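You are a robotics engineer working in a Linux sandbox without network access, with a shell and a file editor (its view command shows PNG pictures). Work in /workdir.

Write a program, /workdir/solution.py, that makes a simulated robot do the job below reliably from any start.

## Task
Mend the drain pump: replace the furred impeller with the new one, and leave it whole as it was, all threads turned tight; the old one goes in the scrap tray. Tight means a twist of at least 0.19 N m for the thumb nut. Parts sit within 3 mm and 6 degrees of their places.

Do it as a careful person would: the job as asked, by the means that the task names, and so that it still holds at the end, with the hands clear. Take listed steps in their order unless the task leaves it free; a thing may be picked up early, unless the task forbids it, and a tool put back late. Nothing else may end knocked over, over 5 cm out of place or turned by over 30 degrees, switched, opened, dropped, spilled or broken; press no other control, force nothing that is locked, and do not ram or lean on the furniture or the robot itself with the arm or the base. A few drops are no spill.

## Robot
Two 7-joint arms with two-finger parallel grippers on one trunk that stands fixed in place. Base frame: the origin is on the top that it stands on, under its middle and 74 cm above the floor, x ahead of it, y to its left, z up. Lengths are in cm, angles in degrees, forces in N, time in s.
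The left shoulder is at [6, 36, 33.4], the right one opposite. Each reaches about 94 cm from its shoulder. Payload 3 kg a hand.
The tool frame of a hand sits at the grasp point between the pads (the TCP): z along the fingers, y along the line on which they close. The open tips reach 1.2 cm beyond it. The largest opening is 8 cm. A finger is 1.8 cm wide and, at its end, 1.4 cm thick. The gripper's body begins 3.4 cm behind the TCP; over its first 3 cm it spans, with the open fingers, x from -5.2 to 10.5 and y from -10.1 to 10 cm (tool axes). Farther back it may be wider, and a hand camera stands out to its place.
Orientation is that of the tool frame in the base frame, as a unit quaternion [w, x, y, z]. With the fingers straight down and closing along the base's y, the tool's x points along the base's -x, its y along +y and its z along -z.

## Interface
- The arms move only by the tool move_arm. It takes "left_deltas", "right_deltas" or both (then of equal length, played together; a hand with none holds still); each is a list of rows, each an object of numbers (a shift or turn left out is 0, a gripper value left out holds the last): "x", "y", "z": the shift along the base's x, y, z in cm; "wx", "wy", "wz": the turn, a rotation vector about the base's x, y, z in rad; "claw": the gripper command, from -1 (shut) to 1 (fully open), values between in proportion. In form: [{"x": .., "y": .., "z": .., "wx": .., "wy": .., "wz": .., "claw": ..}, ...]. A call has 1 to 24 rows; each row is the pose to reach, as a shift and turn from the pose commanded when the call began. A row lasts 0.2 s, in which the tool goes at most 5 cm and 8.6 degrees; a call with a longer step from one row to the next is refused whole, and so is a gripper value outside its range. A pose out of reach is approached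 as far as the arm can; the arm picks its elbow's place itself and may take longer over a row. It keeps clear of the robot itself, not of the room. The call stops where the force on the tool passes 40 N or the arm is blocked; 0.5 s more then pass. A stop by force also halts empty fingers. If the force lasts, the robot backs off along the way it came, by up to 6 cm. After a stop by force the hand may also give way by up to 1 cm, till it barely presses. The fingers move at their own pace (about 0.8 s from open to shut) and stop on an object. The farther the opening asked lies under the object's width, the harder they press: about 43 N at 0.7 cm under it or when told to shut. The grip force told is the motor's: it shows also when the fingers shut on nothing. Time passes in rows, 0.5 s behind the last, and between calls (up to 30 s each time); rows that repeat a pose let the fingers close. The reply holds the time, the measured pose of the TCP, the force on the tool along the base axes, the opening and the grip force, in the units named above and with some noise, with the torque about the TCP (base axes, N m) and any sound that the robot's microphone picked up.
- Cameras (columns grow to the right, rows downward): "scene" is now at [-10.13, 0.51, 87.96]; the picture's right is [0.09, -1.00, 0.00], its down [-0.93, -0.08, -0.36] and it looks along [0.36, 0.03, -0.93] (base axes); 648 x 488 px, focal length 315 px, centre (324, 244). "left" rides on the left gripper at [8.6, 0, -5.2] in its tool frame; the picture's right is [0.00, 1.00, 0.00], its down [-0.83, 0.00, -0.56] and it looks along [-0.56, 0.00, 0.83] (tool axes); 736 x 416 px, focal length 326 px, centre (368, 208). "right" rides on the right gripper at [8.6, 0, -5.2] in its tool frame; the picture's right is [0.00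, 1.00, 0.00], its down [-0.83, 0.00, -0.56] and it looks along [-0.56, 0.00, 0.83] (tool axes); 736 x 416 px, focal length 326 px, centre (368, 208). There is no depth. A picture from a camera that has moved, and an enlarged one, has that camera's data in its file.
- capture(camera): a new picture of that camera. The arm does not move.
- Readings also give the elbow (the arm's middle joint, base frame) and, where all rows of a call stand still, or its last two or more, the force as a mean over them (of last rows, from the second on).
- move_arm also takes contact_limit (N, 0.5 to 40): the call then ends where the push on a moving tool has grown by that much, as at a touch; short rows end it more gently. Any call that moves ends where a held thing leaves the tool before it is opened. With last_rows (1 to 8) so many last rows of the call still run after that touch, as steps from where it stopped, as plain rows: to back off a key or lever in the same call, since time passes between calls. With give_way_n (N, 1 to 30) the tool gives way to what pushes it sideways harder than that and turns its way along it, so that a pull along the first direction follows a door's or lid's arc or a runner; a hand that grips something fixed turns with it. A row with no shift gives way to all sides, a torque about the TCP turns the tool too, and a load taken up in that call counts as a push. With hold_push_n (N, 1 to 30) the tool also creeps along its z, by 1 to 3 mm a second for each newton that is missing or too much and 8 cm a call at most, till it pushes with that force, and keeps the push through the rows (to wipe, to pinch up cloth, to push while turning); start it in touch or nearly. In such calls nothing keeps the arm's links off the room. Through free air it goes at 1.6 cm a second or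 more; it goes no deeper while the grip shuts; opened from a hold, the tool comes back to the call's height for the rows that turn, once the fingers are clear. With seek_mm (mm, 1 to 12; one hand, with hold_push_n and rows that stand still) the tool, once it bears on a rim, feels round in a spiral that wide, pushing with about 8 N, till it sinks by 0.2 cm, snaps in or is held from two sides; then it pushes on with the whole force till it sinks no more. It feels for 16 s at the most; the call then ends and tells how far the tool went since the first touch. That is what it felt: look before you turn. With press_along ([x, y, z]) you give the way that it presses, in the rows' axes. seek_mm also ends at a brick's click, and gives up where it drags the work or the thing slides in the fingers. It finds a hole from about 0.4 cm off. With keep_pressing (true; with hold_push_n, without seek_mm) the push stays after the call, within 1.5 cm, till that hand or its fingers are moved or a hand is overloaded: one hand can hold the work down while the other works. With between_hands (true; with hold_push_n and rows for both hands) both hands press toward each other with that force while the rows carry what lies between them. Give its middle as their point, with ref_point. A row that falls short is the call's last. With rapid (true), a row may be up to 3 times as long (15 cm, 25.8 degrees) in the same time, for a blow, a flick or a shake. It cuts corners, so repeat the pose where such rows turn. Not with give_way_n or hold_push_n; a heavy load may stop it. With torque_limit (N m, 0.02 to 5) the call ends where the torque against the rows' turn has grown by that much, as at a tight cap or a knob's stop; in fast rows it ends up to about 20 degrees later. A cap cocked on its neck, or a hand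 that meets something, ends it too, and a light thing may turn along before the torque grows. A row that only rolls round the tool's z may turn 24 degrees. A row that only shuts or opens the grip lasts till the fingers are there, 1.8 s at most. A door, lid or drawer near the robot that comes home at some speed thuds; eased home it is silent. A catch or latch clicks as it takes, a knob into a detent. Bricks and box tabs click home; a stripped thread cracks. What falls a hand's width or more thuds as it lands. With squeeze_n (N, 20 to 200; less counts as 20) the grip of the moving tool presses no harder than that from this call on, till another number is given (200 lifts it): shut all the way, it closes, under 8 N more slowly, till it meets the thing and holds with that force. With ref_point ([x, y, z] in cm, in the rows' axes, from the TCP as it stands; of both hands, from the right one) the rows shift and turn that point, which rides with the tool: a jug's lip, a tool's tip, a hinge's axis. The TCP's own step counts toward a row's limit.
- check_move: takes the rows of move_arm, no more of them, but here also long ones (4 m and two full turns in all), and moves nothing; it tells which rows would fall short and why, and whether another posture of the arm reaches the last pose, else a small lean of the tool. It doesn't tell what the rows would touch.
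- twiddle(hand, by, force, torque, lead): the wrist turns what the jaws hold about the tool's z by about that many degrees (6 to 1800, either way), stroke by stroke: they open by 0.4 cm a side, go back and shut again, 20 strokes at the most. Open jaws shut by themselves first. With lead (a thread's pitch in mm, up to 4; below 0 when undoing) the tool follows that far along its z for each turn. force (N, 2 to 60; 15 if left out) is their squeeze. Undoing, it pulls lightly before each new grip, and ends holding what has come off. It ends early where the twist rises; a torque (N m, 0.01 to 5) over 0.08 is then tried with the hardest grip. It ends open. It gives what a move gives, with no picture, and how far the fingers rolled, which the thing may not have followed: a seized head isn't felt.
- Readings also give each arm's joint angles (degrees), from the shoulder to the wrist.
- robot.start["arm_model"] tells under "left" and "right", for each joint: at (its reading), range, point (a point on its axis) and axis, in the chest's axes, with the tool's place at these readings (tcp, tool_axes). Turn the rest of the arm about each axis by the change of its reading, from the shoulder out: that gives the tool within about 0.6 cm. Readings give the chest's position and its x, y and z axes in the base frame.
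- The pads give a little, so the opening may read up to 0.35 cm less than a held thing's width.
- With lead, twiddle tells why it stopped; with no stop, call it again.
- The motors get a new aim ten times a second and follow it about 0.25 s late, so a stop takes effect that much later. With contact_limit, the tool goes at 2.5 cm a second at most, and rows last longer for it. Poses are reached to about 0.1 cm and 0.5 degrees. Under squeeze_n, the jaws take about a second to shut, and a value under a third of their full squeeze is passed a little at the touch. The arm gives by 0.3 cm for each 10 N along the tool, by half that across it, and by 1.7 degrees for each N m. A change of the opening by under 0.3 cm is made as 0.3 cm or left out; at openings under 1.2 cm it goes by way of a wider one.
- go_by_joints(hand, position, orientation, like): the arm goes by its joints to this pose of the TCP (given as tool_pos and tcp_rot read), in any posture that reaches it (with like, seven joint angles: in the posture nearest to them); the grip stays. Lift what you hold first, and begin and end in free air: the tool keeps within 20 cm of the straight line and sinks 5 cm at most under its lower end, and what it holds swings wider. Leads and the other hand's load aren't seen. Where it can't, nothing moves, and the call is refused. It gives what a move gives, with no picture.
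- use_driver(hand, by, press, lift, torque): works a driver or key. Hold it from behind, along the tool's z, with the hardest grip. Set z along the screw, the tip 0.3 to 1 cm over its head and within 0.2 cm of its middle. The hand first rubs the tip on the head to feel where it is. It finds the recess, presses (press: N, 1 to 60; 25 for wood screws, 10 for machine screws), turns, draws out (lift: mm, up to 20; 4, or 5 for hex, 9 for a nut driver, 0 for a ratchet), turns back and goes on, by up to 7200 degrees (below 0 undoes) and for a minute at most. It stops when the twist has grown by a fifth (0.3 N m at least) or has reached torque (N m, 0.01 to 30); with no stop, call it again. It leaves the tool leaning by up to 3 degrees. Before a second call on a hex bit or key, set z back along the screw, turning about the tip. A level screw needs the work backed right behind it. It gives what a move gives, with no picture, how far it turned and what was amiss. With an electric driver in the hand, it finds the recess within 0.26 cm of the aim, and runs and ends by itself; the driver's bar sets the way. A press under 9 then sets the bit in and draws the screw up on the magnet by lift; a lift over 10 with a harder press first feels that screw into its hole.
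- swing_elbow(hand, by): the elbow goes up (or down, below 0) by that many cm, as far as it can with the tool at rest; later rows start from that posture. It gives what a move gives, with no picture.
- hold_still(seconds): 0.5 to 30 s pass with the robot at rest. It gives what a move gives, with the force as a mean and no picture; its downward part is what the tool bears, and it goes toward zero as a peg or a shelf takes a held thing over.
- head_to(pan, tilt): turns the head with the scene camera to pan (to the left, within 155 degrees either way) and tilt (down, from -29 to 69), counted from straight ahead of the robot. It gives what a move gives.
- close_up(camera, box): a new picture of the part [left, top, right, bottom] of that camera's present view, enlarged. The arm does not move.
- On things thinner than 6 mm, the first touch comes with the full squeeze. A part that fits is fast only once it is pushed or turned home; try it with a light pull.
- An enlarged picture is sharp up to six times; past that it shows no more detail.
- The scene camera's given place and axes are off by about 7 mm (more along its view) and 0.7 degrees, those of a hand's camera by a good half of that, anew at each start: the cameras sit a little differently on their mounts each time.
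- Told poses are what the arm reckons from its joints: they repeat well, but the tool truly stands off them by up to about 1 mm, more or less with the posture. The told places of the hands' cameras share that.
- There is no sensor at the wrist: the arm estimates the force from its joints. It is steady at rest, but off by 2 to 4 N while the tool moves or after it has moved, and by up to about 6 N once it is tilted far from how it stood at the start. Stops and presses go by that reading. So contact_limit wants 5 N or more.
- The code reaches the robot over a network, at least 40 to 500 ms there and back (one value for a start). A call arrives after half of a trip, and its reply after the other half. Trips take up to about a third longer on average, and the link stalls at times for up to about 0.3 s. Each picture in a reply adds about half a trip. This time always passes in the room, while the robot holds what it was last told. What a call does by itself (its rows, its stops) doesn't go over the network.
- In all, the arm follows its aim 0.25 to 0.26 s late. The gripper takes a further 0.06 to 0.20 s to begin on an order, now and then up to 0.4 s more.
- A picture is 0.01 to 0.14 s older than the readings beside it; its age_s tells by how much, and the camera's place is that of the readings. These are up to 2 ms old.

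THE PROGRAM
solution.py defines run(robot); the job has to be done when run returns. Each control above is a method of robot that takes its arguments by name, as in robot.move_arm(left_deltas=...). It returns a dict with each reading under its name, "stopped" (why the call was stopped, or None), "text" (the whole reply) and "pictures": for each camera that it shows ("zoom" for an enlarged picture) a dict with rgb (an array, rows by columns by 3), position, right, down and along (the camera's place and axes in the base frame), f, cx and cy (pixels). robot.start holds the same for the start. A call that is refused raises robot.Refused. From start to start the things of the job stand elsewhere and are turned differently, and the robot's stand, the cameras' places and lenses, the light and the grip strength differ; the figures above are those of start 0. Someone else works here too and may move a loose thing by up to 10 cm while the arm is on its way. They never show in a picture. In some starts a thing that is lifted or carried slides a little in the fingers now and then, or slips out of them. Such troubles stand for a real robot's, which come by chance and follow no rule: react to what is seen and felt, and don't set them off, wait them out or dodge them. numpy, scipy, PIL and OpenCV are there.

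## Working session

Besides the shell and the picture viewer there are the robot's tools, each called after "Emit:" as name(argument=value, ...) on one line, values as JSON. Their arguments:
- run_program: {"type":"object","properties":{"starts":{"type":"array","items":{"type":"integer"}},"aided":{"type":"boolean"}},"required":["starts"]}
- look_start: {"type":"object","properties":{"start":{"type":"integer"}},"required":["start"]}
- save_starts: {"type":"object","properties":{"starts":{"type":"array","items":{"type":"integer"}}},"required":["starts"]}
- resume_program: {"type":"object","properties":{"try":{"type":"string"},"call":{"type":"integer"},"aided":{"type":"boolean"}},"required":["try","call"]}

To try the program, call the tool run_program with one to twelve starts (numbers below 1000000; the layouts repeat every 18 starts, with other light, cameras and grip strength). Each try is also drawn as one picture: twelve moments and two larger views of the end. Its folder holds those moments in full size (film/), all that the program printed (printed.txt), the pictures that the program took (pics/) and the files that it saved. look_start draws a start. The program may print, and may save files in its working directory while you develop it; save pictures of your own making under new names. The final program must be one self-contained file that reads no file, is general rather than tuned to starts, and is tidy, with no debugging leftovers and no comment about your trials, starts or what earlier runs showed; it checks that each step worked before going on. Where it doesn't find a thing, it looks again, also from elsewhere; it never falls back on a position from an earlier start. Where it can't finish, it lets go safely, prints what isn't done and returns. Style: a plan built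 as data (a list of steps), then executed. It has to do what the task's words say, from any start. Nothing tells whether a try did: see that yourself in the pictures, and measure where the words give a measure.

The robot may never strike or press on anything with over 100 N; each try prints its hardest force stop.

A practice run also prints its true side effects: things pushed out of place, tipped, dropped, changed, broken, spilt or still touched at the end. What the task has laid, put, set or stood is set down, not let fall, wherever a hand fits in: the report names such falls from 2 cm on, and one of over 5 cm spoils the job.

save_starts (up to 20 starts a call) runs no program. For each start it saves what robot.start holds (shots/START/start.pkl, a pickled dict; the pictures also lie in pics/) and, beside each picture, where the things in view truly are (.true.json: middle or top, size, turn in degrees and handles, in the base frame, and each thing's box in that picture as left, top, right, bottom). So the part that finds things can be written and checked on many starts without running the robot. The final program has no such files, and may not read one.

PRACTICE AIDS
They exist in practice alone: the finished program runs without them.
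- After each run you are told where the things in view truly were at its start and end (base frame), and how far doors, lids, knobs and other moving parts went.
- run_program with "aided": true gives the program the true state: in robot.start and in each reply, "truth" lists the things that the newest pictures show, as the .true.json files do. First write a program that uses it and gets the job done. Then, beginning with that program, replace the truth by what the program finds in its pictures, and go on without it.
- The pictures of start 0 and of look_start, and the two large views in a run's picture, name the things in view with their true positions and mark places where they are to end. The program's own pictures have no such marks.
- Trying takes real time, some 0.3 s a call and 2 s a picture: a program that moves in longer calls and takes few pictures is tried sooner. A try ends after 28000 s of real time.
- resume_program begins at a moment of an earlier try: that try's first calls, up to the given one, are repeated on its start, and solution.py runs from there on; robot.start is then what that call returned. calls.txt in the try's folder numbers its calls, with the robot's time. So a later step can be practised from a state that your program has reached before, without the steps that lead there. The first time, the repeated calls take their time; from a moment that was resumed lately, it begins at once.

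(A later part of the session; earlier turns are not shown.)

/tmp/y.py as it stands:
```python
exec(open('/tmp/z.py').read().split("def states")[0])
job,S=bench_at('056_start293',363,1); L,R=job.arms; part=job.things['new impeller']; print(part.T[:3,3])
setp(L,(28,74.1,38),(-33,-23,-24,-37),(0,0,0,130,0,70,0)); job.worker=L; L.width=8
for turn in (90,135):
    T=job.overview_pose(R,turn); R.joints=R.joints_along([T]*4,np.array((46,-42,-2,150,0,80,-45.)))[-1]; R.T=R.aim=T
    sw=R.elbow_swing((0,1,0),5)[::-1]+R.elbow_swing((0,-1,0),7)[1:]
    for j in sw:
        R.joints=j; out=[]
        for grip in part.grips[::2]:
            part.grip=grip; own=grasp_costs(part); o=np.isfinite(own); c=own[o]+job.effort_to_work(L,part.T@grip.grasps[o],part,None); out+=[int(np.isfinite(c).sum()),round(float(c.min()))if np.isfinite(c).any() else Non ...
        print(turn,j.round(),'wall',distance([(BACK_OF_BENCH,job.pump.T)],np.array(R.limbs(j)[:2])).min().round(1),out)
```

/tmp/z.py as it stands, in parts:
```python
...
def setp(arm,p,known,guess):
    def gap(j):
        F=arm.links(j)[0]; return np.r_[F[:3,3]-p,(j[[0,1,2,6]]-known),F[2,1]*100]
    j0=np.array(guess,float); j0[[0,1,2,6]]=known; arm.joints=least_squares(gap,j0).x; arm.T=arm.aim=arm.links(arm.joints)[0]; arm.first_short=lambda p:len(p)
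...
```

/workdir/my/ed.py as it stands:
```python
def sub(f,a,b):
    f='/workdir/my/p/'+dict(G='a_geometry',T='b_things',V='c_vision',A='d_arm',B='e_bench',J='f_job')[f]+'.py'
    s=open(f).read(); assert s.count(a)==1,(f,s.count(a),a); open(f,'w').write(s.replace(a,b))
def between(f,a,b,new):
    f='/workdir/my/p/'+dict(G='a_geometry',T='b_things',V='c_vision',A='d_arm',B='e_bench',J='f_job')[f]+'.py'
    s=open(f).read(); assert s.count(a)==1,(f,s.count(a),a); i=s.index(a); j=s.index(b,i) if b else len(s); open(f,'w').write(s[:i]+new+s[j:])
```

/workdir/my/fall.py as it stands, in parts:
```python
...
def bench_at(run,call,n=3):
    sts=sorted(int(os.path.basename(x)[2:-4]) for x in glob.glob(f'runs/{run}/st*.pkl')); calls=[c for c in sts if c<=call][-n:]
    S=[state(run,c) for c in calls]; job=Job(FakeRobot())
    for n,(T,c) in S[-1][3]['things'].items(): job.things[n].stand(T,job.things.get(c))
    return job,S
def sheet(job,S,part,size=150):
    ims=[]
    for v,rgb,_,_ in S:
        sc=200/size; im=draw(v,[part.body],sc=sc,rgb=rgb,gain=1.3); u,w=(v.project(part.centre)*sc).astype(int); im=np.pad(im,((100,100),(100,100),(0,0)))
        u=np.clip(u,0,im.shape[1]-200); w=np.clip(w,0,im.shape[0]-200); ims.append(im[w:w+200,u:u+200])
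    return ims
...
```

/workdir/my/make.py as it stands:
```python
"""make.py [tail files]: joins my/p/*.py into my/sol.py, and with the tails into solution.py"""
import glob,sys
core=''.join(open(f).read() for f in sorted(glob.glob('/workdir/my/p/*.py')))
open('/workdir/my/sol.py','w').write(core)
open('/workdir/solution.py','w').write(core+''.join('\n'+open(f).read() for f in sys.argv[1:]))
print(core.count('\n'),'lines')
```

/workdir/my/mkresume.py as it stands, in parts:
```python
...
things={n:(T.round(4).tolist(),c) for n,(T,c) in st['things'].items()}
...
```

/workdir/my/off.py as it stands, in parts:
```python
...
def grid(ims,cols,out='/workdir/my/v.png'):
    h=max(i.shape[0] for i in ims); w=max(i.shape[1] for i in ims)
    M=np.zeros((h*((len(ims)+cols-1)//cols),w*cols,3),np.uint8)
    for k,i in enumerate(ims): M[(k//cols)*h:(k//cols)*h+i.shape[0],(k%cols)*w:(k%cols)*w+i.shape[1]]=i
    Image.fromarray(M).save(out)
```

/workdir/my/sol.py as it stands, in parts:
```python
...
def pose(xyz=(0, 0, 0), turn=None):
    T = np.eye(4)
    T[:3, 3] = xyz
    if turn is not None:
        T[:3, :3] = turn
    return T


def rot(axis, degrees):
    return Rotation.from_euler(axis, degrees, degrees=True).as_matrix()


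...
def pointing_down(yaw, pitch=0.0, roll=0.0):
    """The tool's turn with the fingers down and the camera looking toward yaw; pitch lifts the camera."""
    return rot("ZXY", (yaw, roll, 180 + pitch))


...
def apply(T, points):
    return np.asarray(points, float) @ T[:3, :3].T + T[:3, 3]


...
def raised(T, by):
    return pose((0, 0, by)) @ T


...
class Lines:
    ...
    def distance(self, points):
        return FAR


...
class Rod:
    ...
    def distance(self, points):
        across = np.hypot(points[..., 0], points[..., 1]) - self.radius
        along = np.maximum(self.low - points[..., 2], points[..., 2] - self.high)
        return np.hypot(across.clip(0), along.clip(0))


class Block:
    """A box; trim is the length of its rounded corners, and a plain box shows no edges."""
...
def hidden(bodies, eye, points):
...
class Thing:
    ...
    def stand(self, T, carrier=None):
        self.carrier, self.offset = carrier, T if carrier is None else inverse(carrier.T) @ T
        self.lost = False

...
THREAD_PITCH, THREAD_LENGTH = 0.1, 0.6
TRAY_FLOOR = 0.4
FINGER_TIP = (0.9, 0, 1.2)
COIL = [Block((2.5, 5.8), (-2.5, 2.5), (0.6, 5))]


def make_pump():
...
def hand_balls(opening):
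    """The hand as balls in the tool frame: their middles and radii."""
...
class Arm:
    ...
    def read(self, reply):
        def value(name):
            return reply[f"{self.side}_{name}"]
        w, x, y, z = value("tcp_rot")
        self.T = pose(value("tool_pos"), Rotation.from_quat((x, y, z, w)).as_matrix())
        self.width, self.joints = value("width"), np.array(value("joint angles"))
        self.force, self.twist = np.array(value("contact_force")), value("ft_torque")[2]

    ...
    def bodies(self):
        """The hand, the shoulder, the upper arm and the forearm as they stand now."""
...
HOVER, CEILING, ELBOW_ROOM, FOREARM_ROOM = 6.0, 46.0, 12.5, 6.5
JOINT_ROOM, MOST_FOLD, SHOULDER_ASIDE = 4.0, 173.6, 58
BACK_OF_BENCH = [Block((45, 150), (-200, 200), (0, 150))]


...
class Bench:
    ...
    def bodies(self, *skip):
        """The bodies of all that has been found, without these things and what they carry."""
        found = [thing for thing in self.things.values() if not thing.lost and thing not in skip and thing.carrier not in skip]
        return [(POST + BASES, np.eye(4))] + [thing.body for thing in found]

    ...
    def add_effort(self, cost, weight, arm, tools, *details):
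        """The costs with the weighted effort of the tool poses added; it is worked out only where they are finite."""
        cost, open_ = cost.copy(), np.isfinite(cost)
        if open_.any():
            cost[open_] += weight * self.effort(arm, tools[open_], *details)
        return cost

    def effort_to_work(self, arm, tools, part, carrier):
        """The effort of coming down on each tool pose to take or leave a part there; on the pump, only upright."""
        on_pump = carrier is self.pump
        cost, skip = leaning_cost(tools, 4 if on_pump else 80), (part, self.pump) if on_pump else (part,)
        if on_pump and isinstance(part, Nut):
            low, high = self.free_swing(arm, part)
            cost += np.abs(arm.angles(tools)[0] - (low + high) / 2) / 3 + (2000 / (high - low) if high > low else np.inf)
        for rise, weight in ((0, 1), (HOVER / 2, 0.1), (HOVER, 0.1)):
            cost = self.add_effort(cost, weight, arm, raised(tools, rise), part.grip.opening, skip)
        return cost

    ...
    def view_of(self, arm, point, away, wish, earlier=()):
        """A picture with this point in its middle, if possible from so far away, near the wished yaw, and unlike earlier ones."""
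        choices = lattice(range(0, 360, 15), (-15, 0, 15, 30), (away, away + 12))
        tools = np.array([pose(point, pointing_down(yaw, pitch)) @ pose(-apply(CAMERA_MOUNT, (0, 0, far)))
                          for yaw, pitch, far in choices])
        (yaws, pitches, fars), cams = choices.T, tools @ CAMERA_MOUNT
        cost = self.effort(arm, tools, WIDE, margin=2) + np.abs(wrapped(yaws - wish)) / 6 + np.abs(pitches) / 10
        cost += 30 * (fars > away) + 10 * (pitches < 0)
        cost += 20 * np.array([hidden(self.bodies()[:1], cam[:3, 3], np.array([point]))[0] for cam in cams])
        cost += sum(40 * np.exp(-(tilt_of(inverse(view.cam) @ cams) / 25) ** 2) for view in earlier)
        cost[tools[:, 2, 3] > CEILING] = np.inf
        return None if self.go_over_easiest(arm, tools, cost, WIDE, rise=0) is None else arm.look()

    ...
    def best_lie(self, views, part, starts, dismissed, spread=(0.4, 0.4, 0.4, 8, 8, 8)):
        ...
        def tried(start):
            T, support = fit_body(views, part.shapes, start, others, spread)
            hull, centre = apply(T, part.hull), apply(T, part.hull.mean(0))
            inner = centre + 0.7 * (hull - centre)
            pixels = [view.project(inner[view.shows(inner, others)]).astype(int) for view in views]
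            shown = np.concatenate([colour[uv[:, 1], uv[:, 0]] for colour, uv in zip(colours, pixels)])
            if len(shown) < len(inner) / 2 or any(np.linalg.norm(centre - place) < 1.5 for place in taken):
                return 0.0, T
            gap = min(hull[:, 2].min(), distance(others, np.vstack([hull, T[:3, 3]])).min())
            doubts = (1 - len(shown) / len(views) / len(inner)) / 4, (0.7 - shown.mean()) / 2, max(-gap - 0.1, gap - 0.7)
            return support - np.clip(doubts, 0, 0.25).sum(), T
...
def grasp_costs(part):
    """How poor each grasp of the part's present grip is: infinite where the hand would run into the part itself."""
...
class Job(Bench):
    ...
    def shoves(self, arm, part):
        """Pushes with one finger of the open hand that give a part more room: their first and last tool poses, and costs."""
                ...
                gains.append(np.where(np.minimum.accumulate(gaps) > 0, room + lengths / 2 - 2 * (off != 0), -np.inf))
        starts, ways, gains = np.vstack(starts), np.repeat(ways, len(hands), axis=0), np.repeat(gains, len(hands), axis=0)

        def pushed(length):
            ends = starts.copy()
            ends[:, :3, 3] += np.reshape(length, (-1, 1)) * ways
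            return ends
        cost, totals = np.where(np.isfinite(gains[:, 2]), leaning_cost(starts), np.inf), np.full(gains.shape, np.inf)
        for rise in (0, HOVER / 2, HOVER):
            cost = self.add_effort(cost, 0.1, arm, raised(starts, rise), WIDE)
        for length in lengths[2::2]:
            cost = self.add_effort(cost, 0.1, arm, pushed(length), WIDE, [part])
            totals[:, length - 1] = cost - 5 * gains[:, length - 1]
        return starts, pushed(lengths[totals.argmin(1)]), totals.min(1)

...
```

View /workdir/runs/058_start405/film.png

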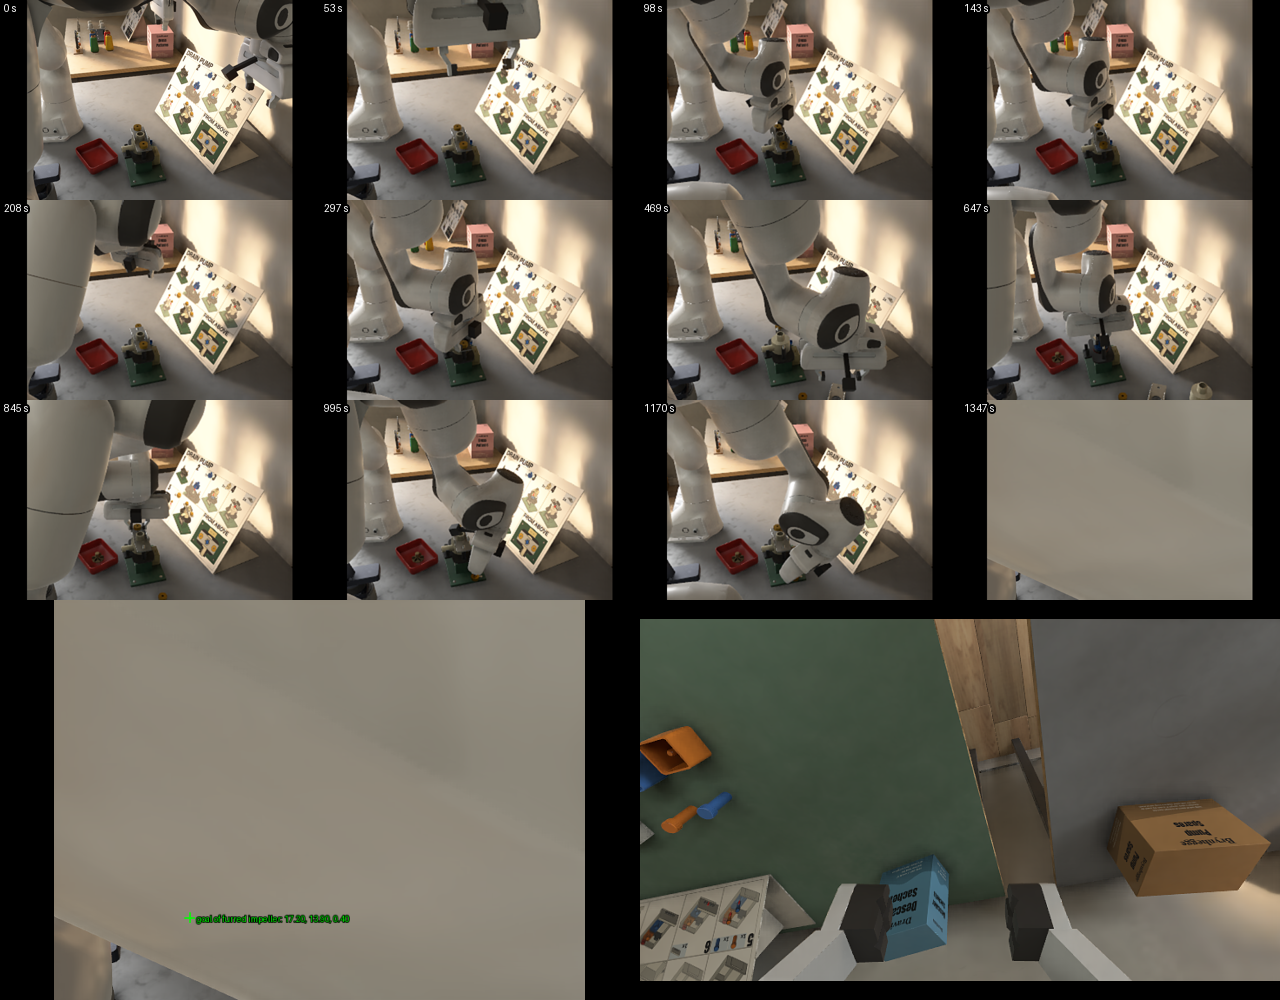

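```bash
cd /workdir && cat my/t_drop.py; cat my/t_x.py; cat my/mkresume.py | head -30; cat > /tmp/n1.py <<'E'
exec(open('/tmp/z.py').read().split("def states")[0])
job,S=bench_at('058_start405',461,3); L,R=job.arms; part=job.things['right nut']; job.worker=R
setp(L,(28,74.1,38),(-33,-23,-24,-37),(0,0,0,130,0,70,0))
part.stand(pose((33.69,-0.42,2.2),rot('x',180)))
ims=sheet(job,S,part,110); grid([cv2.resize(i,(420,420)) for i in ims],3)
T=pose((33.78,-0.73,4.91),pointing_down(110,-29)); m,r=hand_balls(3.3)
for dz in np.arange(-3,3.1,0.75):
    g=distance(job.bodies(part)[1:],apply(raised(T,dz),m))-r; print(round(4.91+dz,2),g.min().round(2),m[g.argmin()])
E
python3 /tmp/n1.py
```

```text
# ---- development: practice drops
_SALT,_P,_TILT=3,0.3,0.15
_rng=[]; _done=set(); _phase=['']
_move0=Arm.move; _travel0=Bench.travel; _lift0=Job.lift
_armed=[None]
def _drop(arm,poses,k):
    part=_JOB[0].carried_by(arm)[0]
    if k: _move0(arm,poses[:k])if k<3 else _move0(arm,poses[:k-2])
    some=poses[max(0,k-2) if k>=3 else k:k+3] or [arm.aim]
    some=some+[some[-1]]*3
    rows=arm.rows(some); r=next(iter(rows.values()))
    for x in r[1:]: x['claw']=min(1,(arm.width+2)/4-1)
    arm.read(arm.robot.move_arm(**rows)); arm.aim=arm.T
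    _move0(arm,[arm.aim],0)
    _log('DROPPED',part.name,_p(part.T))
    raise Trouble('practice drop')
def _move(s,poses,opening=None,**o):
    if _armed[0] and not o and _JOB[0].carried_by(s) and opening is None:
        rng=_rng[0]; mode,n=_armed[0]
        if n>0: _armed[0]=(mode,n-1)
        else:
            _armed[0]=None
            if mode=='tilt':
                _move0(s,poses); T=s.aim
                for _ in range(30):
                    R=pointing_down(s.yaw+rng.uniform(-30,30),rng.choice([-1,1,1])*rng.uniform(45,80),rng.uniform(-50,50)); G=pose(T[:3,3]+(0,0,9),R)
                    way=stretch(T,raised(T,9))+stretch(raised(T,9),G)
                    if np.isfinite(_JOB[0].effort(s,np.array(way),s.width,_JOB[0].carried_by(s))).all() and _JOB[0].first_barred(s,way)==len(way): _move0(s,way); break
                _drop(s,[s.aim],0)
            _drop(s,poses,int(rng.integers(0,len(poses))))
    return _move0(s,poses,opening,**o)
Arm.move=_move
def _lift(s,part):
    if not _rng: _rng.append(np.random.default_rng([_SALT,int(abs(sum(s.arms[0].robot.start['pictures']['scene']['position']))*1000)]))
    key=(part.name,len([1 for p in s.parts if p.name=='new impeller' and p.carrier is s.pump]))
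    _armed[0]=None
    if key not in _done:
        _done.add(key); u=_rng[0].random(3)
        if u[0]<_P: _armed[0]=('tilt',1) if u[1]<_TILT else ('plain',int(u[2]>0.2))
    _lift0(s,part)
Job.lift=_lift
def run(robot): _finish(robot,'right','new impeller',8,9)
"""mkresume.py rundir call : writes my/t_res.py, which rebuilds the Job at the last picture up to that call"""
import sys,pickle,glob,os,re,base64
import numpy as np
run,call=sys.argv[1],int(sys.argv[2])
sts=[c for c in sorted(int(os.path.basename(x)[2:-4]) for x in glob.glob(f'runs/{run}/st*.pkl')) if c<=call]
st=pickle.load(open(f'runs/{run}/st{sts[-1]:03d}.pkl','rb'))
s0=pickle.load(open('shots/0/start.pkl','rb'))
fixes={}
for l in open(f'runs/{run}/log.txt'):
    m=re.match(r'\[(\d+) .*\] calibrate (\w+) \(.*\) \[(.*)\] \[(.*)\]',l)
    if m and int(m[1])<=call: fixes[m[2]]=[float(x) for x in (m[3]+' '+m[4]).split()]
n=int(run.split('start')[1]); p=f'shots/{n}/start.pkl'
if os.path.exists(p): s0=pickle.load(open(p,'rb'))
things={n:(T.round(4).tolist(),c) for n,(T,c) in st['things'].items()}
open('my/t_res.py','w').write(f'''
def _resumed(robot):
    r=robot.hold_still(seconds=0.5); robot.start.update(r)
    robot.start.setdefault('arm_model',{ {k:{a:np.array(b).tolist() for a,b in v.items()} for k,v in s0['arm_model'].items() if k in ('left','right')} })
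    job=Job(robot); by={{**job.things,**{{a.side:a for a in job.arms}}}}
    for n,(T,c) in {things}.items(): job.things[n].stand(np.array(T),by.get(c))
    for a in job.arms:
        if a.side in {fixes}: a.fix,a.calibrated=nudge({fixes}[a.side]),True
    b0=job.bareness
    job.bareness=lambda views,places,radius: b0(views,places,radius) if views else 1.0*np.all(np.abs(apply(inverse(job.pump.T),places)[:,:2])<(30,55),axis=1)
    return job
def _finish(robot,side,name,step,last=99):
    robot=_Robot(robot); job=_resumed(robot); job.worker=[a for a in job.arms if a.side==side][0]
    if name: job.things[name].lost=True
    for s in PLAN[step:last]:
        if not attempt(job,s): print('FAILED',title(s)); return
1.91 0.01 [0.47 2.08 0.77]
2.66 -0.04 [-4.  -0.5 -6. ]
3.41 -0.3 [-4.  -0.5 -6. ]
4.16 -0.27 [-4.  -0.5 -6. ]
4.91 0.07 [-4.  -0.5 -6. ]
5.66 0.63 [-4.  -0.5 -6. ]
6.41 0.68 [-0.47 -2.08  0.77]
7.16 0.64 [-0.47 -2.08  0.77]
7.91 0.75 [-0.47 -2.08  0.77]
```

View /workdir/my/v.png

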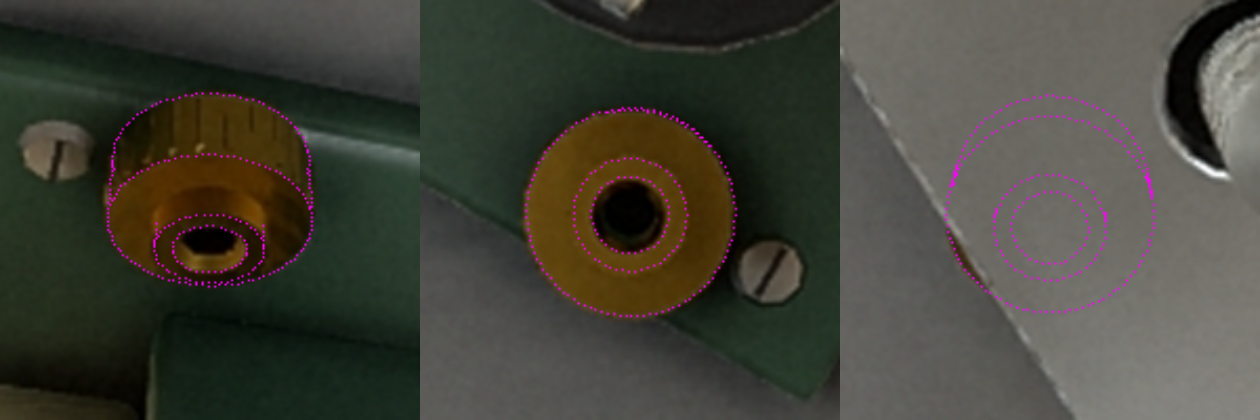

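```bash
cd /workdir && cat > /tmp/e2.py <<'E'
import sys; sys.path.insert(0,'/workdir/my')
from ed import *
sub('T',"COIL = [Block((2.5, 5.8), (-2.5, 2.5), (0.6, 5))]\n","COIL = [Block((2.5, 5.8), (-2.5, 2.5), (0.6, 5))]\nPUMP_FOOT = [Block((-4.7, 5.7), (-8.2, 8.2), (0, FOOT_TOP))]\n")
sub('T',"TRAY_FLOOR = 0.4\n","TRAY_FLOOR, FOOT_TOP = 0.4, 0.8\n")
sub('B',"JOINT_ROOM, MOST_FOLD, SHOULDER_ASIDE = 4.0, 173.6, 58\n","JOINT_ROOM, MOST_FOLD, SHOULDER_ASIDE = 4.0, 173.6, 58\nRISES = np.linspace(0, HOVER, 5)\n")
sub('B',"""        for rise, weight in ((0, 1), (HOVER / 2, 0.1), (HOVER, 0.1)):
            cost = self.add_effort(cost, weight, arm,""","""        for rise in RISES:
            cost = self.add_effort(cost, 0.05 if rise else 1, arm,""")
sub('J',"""        for rise in (0, HOVER / 2, HOVER):
            cost = self.add_effort(cost, 0.1, arm,""","""        for rise in RISES:
            cost = self.add_effort(cost, 0.06, arm,""")
sub('B',"""        cost += 20 * np.array([hidden(self.bodies()[:1], cam[:3, 3], np.array([point]))[0] for cam in cams])
""","""        cost += sum(20 * hidden(bodies, point, cams[:, :3, 3]) for bodies in (self.bodies()[:1], self.bodies()[1:]))
""")
sub('B',"""            gap = min(hull[:, 2].min(), distance(others, np.vstack([hull, T[:3, 3]])).min())
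""","""            heights = hull[:, 2] - FOOT_TOP * (distance([(PUMP_FOOT, self.pump.T)], hull) == 0)
            gap = min(heights.min(), distance(others, np.vstack([hull, T[:3, 3]])).min())
""")
E
python3 /tmp/e2.py && python3 my/make.py my/t_log.py && python3 /tmp/y.py | sed -n '6,11p' && python3 my/fall.py 058_start405:461:right 058_start405:488:right 058_start405:509:right 058_start405:532:right
cat > /tmp/n2.py <<'E'
exec(open('/tmp/z.py').read().split("def states")[0])
job,S=bench_at('058_start405',461,3); L,R=job.arms; part=job.things['right nut']; job.worker=R
setp(L,(28,74.1,38),(-33,-23,-24,-37),(0,0,0,130,0,70,0))
def can(T):
    part.stand(T); g=False
    for grip in part.grips:
        part.grip=grip; own=grasp_costs(part); o=np.isfinite(own)
        if o.any() and np.isfinite(job.effort_to_work(R,part.T@grip.grasps[o],part,None)).any(): return 'G'
    return 's' if np.isfinite(job.shoves(R,part)[2]).any() else '.'
for y in (-10.2,-8.2,-7.2,-5.7,-3.9):
    row=[]
    for x in (-6.5,-4.5,-2,0,2.7,4,5.6,7.5):
        on=-5<x<6 and abs(y)<8.5
        if on and abs(y)<5.5 and abs(x)<3.8: row.append('##'); continue
        z=0.8*on; row.append(can(job.pump.T@pose((x,y,z)))+can(job.pump.T@pose((x,y,z+1.4),rot('x',180))))
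    print(y,row,flush=True)
E
time python3 /tmp/n2.py
```

```text
1824 lines
90 [ 32. -42.   8. 137.  -9.  96. -53.] wall 30.9 [0, None, 1, 96]
90 [ 43. -41.   1. 136. -13.  97. -47.] wall 27.0 [0, None, 1, 96]
90 [ 54. -42.  -7. 136. -17.  99. -42.] wall 23.1 [0, None, 1, 96]
90 [ 64. -43. -14. 135. -20. 101. -36.] wall 19.2 [0, None, 3, 96]
90 [ 75. -45. -21. 135. -24. 104. -31.] wall 15.0 [0, None, 5, 96]
90 [ 86. -49. -28. 134. -28. 107. -25.] wall 10.8 [0, None, 8, 91]
058_start405:461:right  [33.7  -0.42  1.57] tilt 179 yaw 36 None 0.76 9s
058_start405:488:right  [33.72 -0.41  1.5 ] tilt 179 yaw 108 None 0.76 9s
058_start405:509:right  [33.68 -0.43  1.54] tilt 179 yaw -108 None 0.81 9s
058_start405:532:right  [33.68 -0.42  1.53] tilt 179 yaw -180 None 0.82 8s
-10.2 ['GG', 'GG', 'GG', 'GG', 'GG', 'GG', 'GG', 'GG']
-8.2 ['GG', 'GG', 'ss', 'GG', 'GG', 'GG', 'GG', 'GG']
-7.2 ['GG', 'GG', 'ss', 'ss', 'ss', 'GG', 'GG', 'GG']
-5.7 ['ss', 'ss', '..', '..', 'ss', 'Gs', 'GG', 'GG']
-3.9 ['ss', '..', '##', '##', '##', '..', 'GG', 'GG']
real	2m13.973s
user	2m10.001s
sys	0m2.065s
```

```bash
cd /workdir && ls my my/p && wc -l my/p/*.py && diff -r my/p my/p_v3
```

```text
my:
P1.pkl
P3.pkl
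b1.py
b2.py
b3.py
b4.py
b5.py
b6.py
b7.py
b8.py
barred.py
brief.sh
bundle.py
crop.py
dev.py
ed.py
fall.py
final_candidate.py
fix1.pkl
ik.py
lg.sh
lib0.py
m0.png
m1.png
m2.png
make.py
mkresume.py
mont.py
o1.py
o2.py
o3.py
o4.py
o5.py
o6.py
o7.py
o8.py
o9.py
off.py
p
p_v1
p_v2
p_v3
reach.py
show.py
sol.py
spots.py
t_drop.py
t_log.py
t_res.py
t_survey.py
t_x.py
tr.sh
v.png
v2.png
vis.py
way.sh
zone.py

my/p:
a_geometry.py
b_things.py
c_vision.py
d_arm.py
e_bench.py
f_job.py
  226 my/p/a_geometry.py
  179 my/p/b_things.py
  205 my/p/c_vision.py
  294 my/p/d_arm.py
  414 my/p/e_bench.py
  506 my/p/f_job.py
 1824 total
diff -r my/p/b_things.py my/p_v3/b_things.py
84c84
< TRAY_FLOOR, FOOT_TOP = 0.4, 0.8
---
> TRAY_FLOOR = 0.4
87d86
< PUMP_FOOT = [Block((-4.7, 5.7), (-8.2, 8.2), (0, FOOT_TOP))]
diff -r my/p/e_bench.py my/p_v3/e_bench.py
5d4
< RISES = np.linspace(0, HOVER, 5)
76,77c75,76
<         for rise in RISES:
<             cost = self.add_effort(cost, 0.05 if rise else 1, arm, raised(tools, rise), part.grip.opening, skip)
---
>         for rise, weight in ((0, 1), (HOVER / 2, 0.1), (HOVER, 0.1)):
>             cost = self.add_effort(cost, weight, arm, raised(tools, rise), part.grip.opening, skip)
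206c205
<         cost += sum(20 * hidden(bodies, point, cams[:, :3, 3]) for bodies in (self.bodies()[:1], self.bodies()[1:]))
---
>         cost += 20 * np.array([hidden(self.bodies()[:1], cam[:3, 3], np.array([point]))[0] for cam in cams])
322,323c321
<             heights = hull[:, 2] - FOOT_TOP * (distance([(PUMP_FOOT, self.pump.T)], hull) == 0)
<             gap = min(heights.min(), distance(others, np.vstack([hull, T[:3, 3]])).min())
---
>             gap = min(hull[:, 2].min(), distance(others, np.vstack([hull, T[:3, 3]])).min())
diff -r my/p/f_job.py my/p_v3/f_job.py
110,111c110,111
<         for rise in RISES:
<             cost = self.add_effort(cost, 0.06, arm, raised(starts, rise), WIDE)
---
>         for rise in (0, HOVER / 2, HOVER):
>             cost = self.add_effort(cost, 0.1, arm, raised(starts, rise), WIDE)
```

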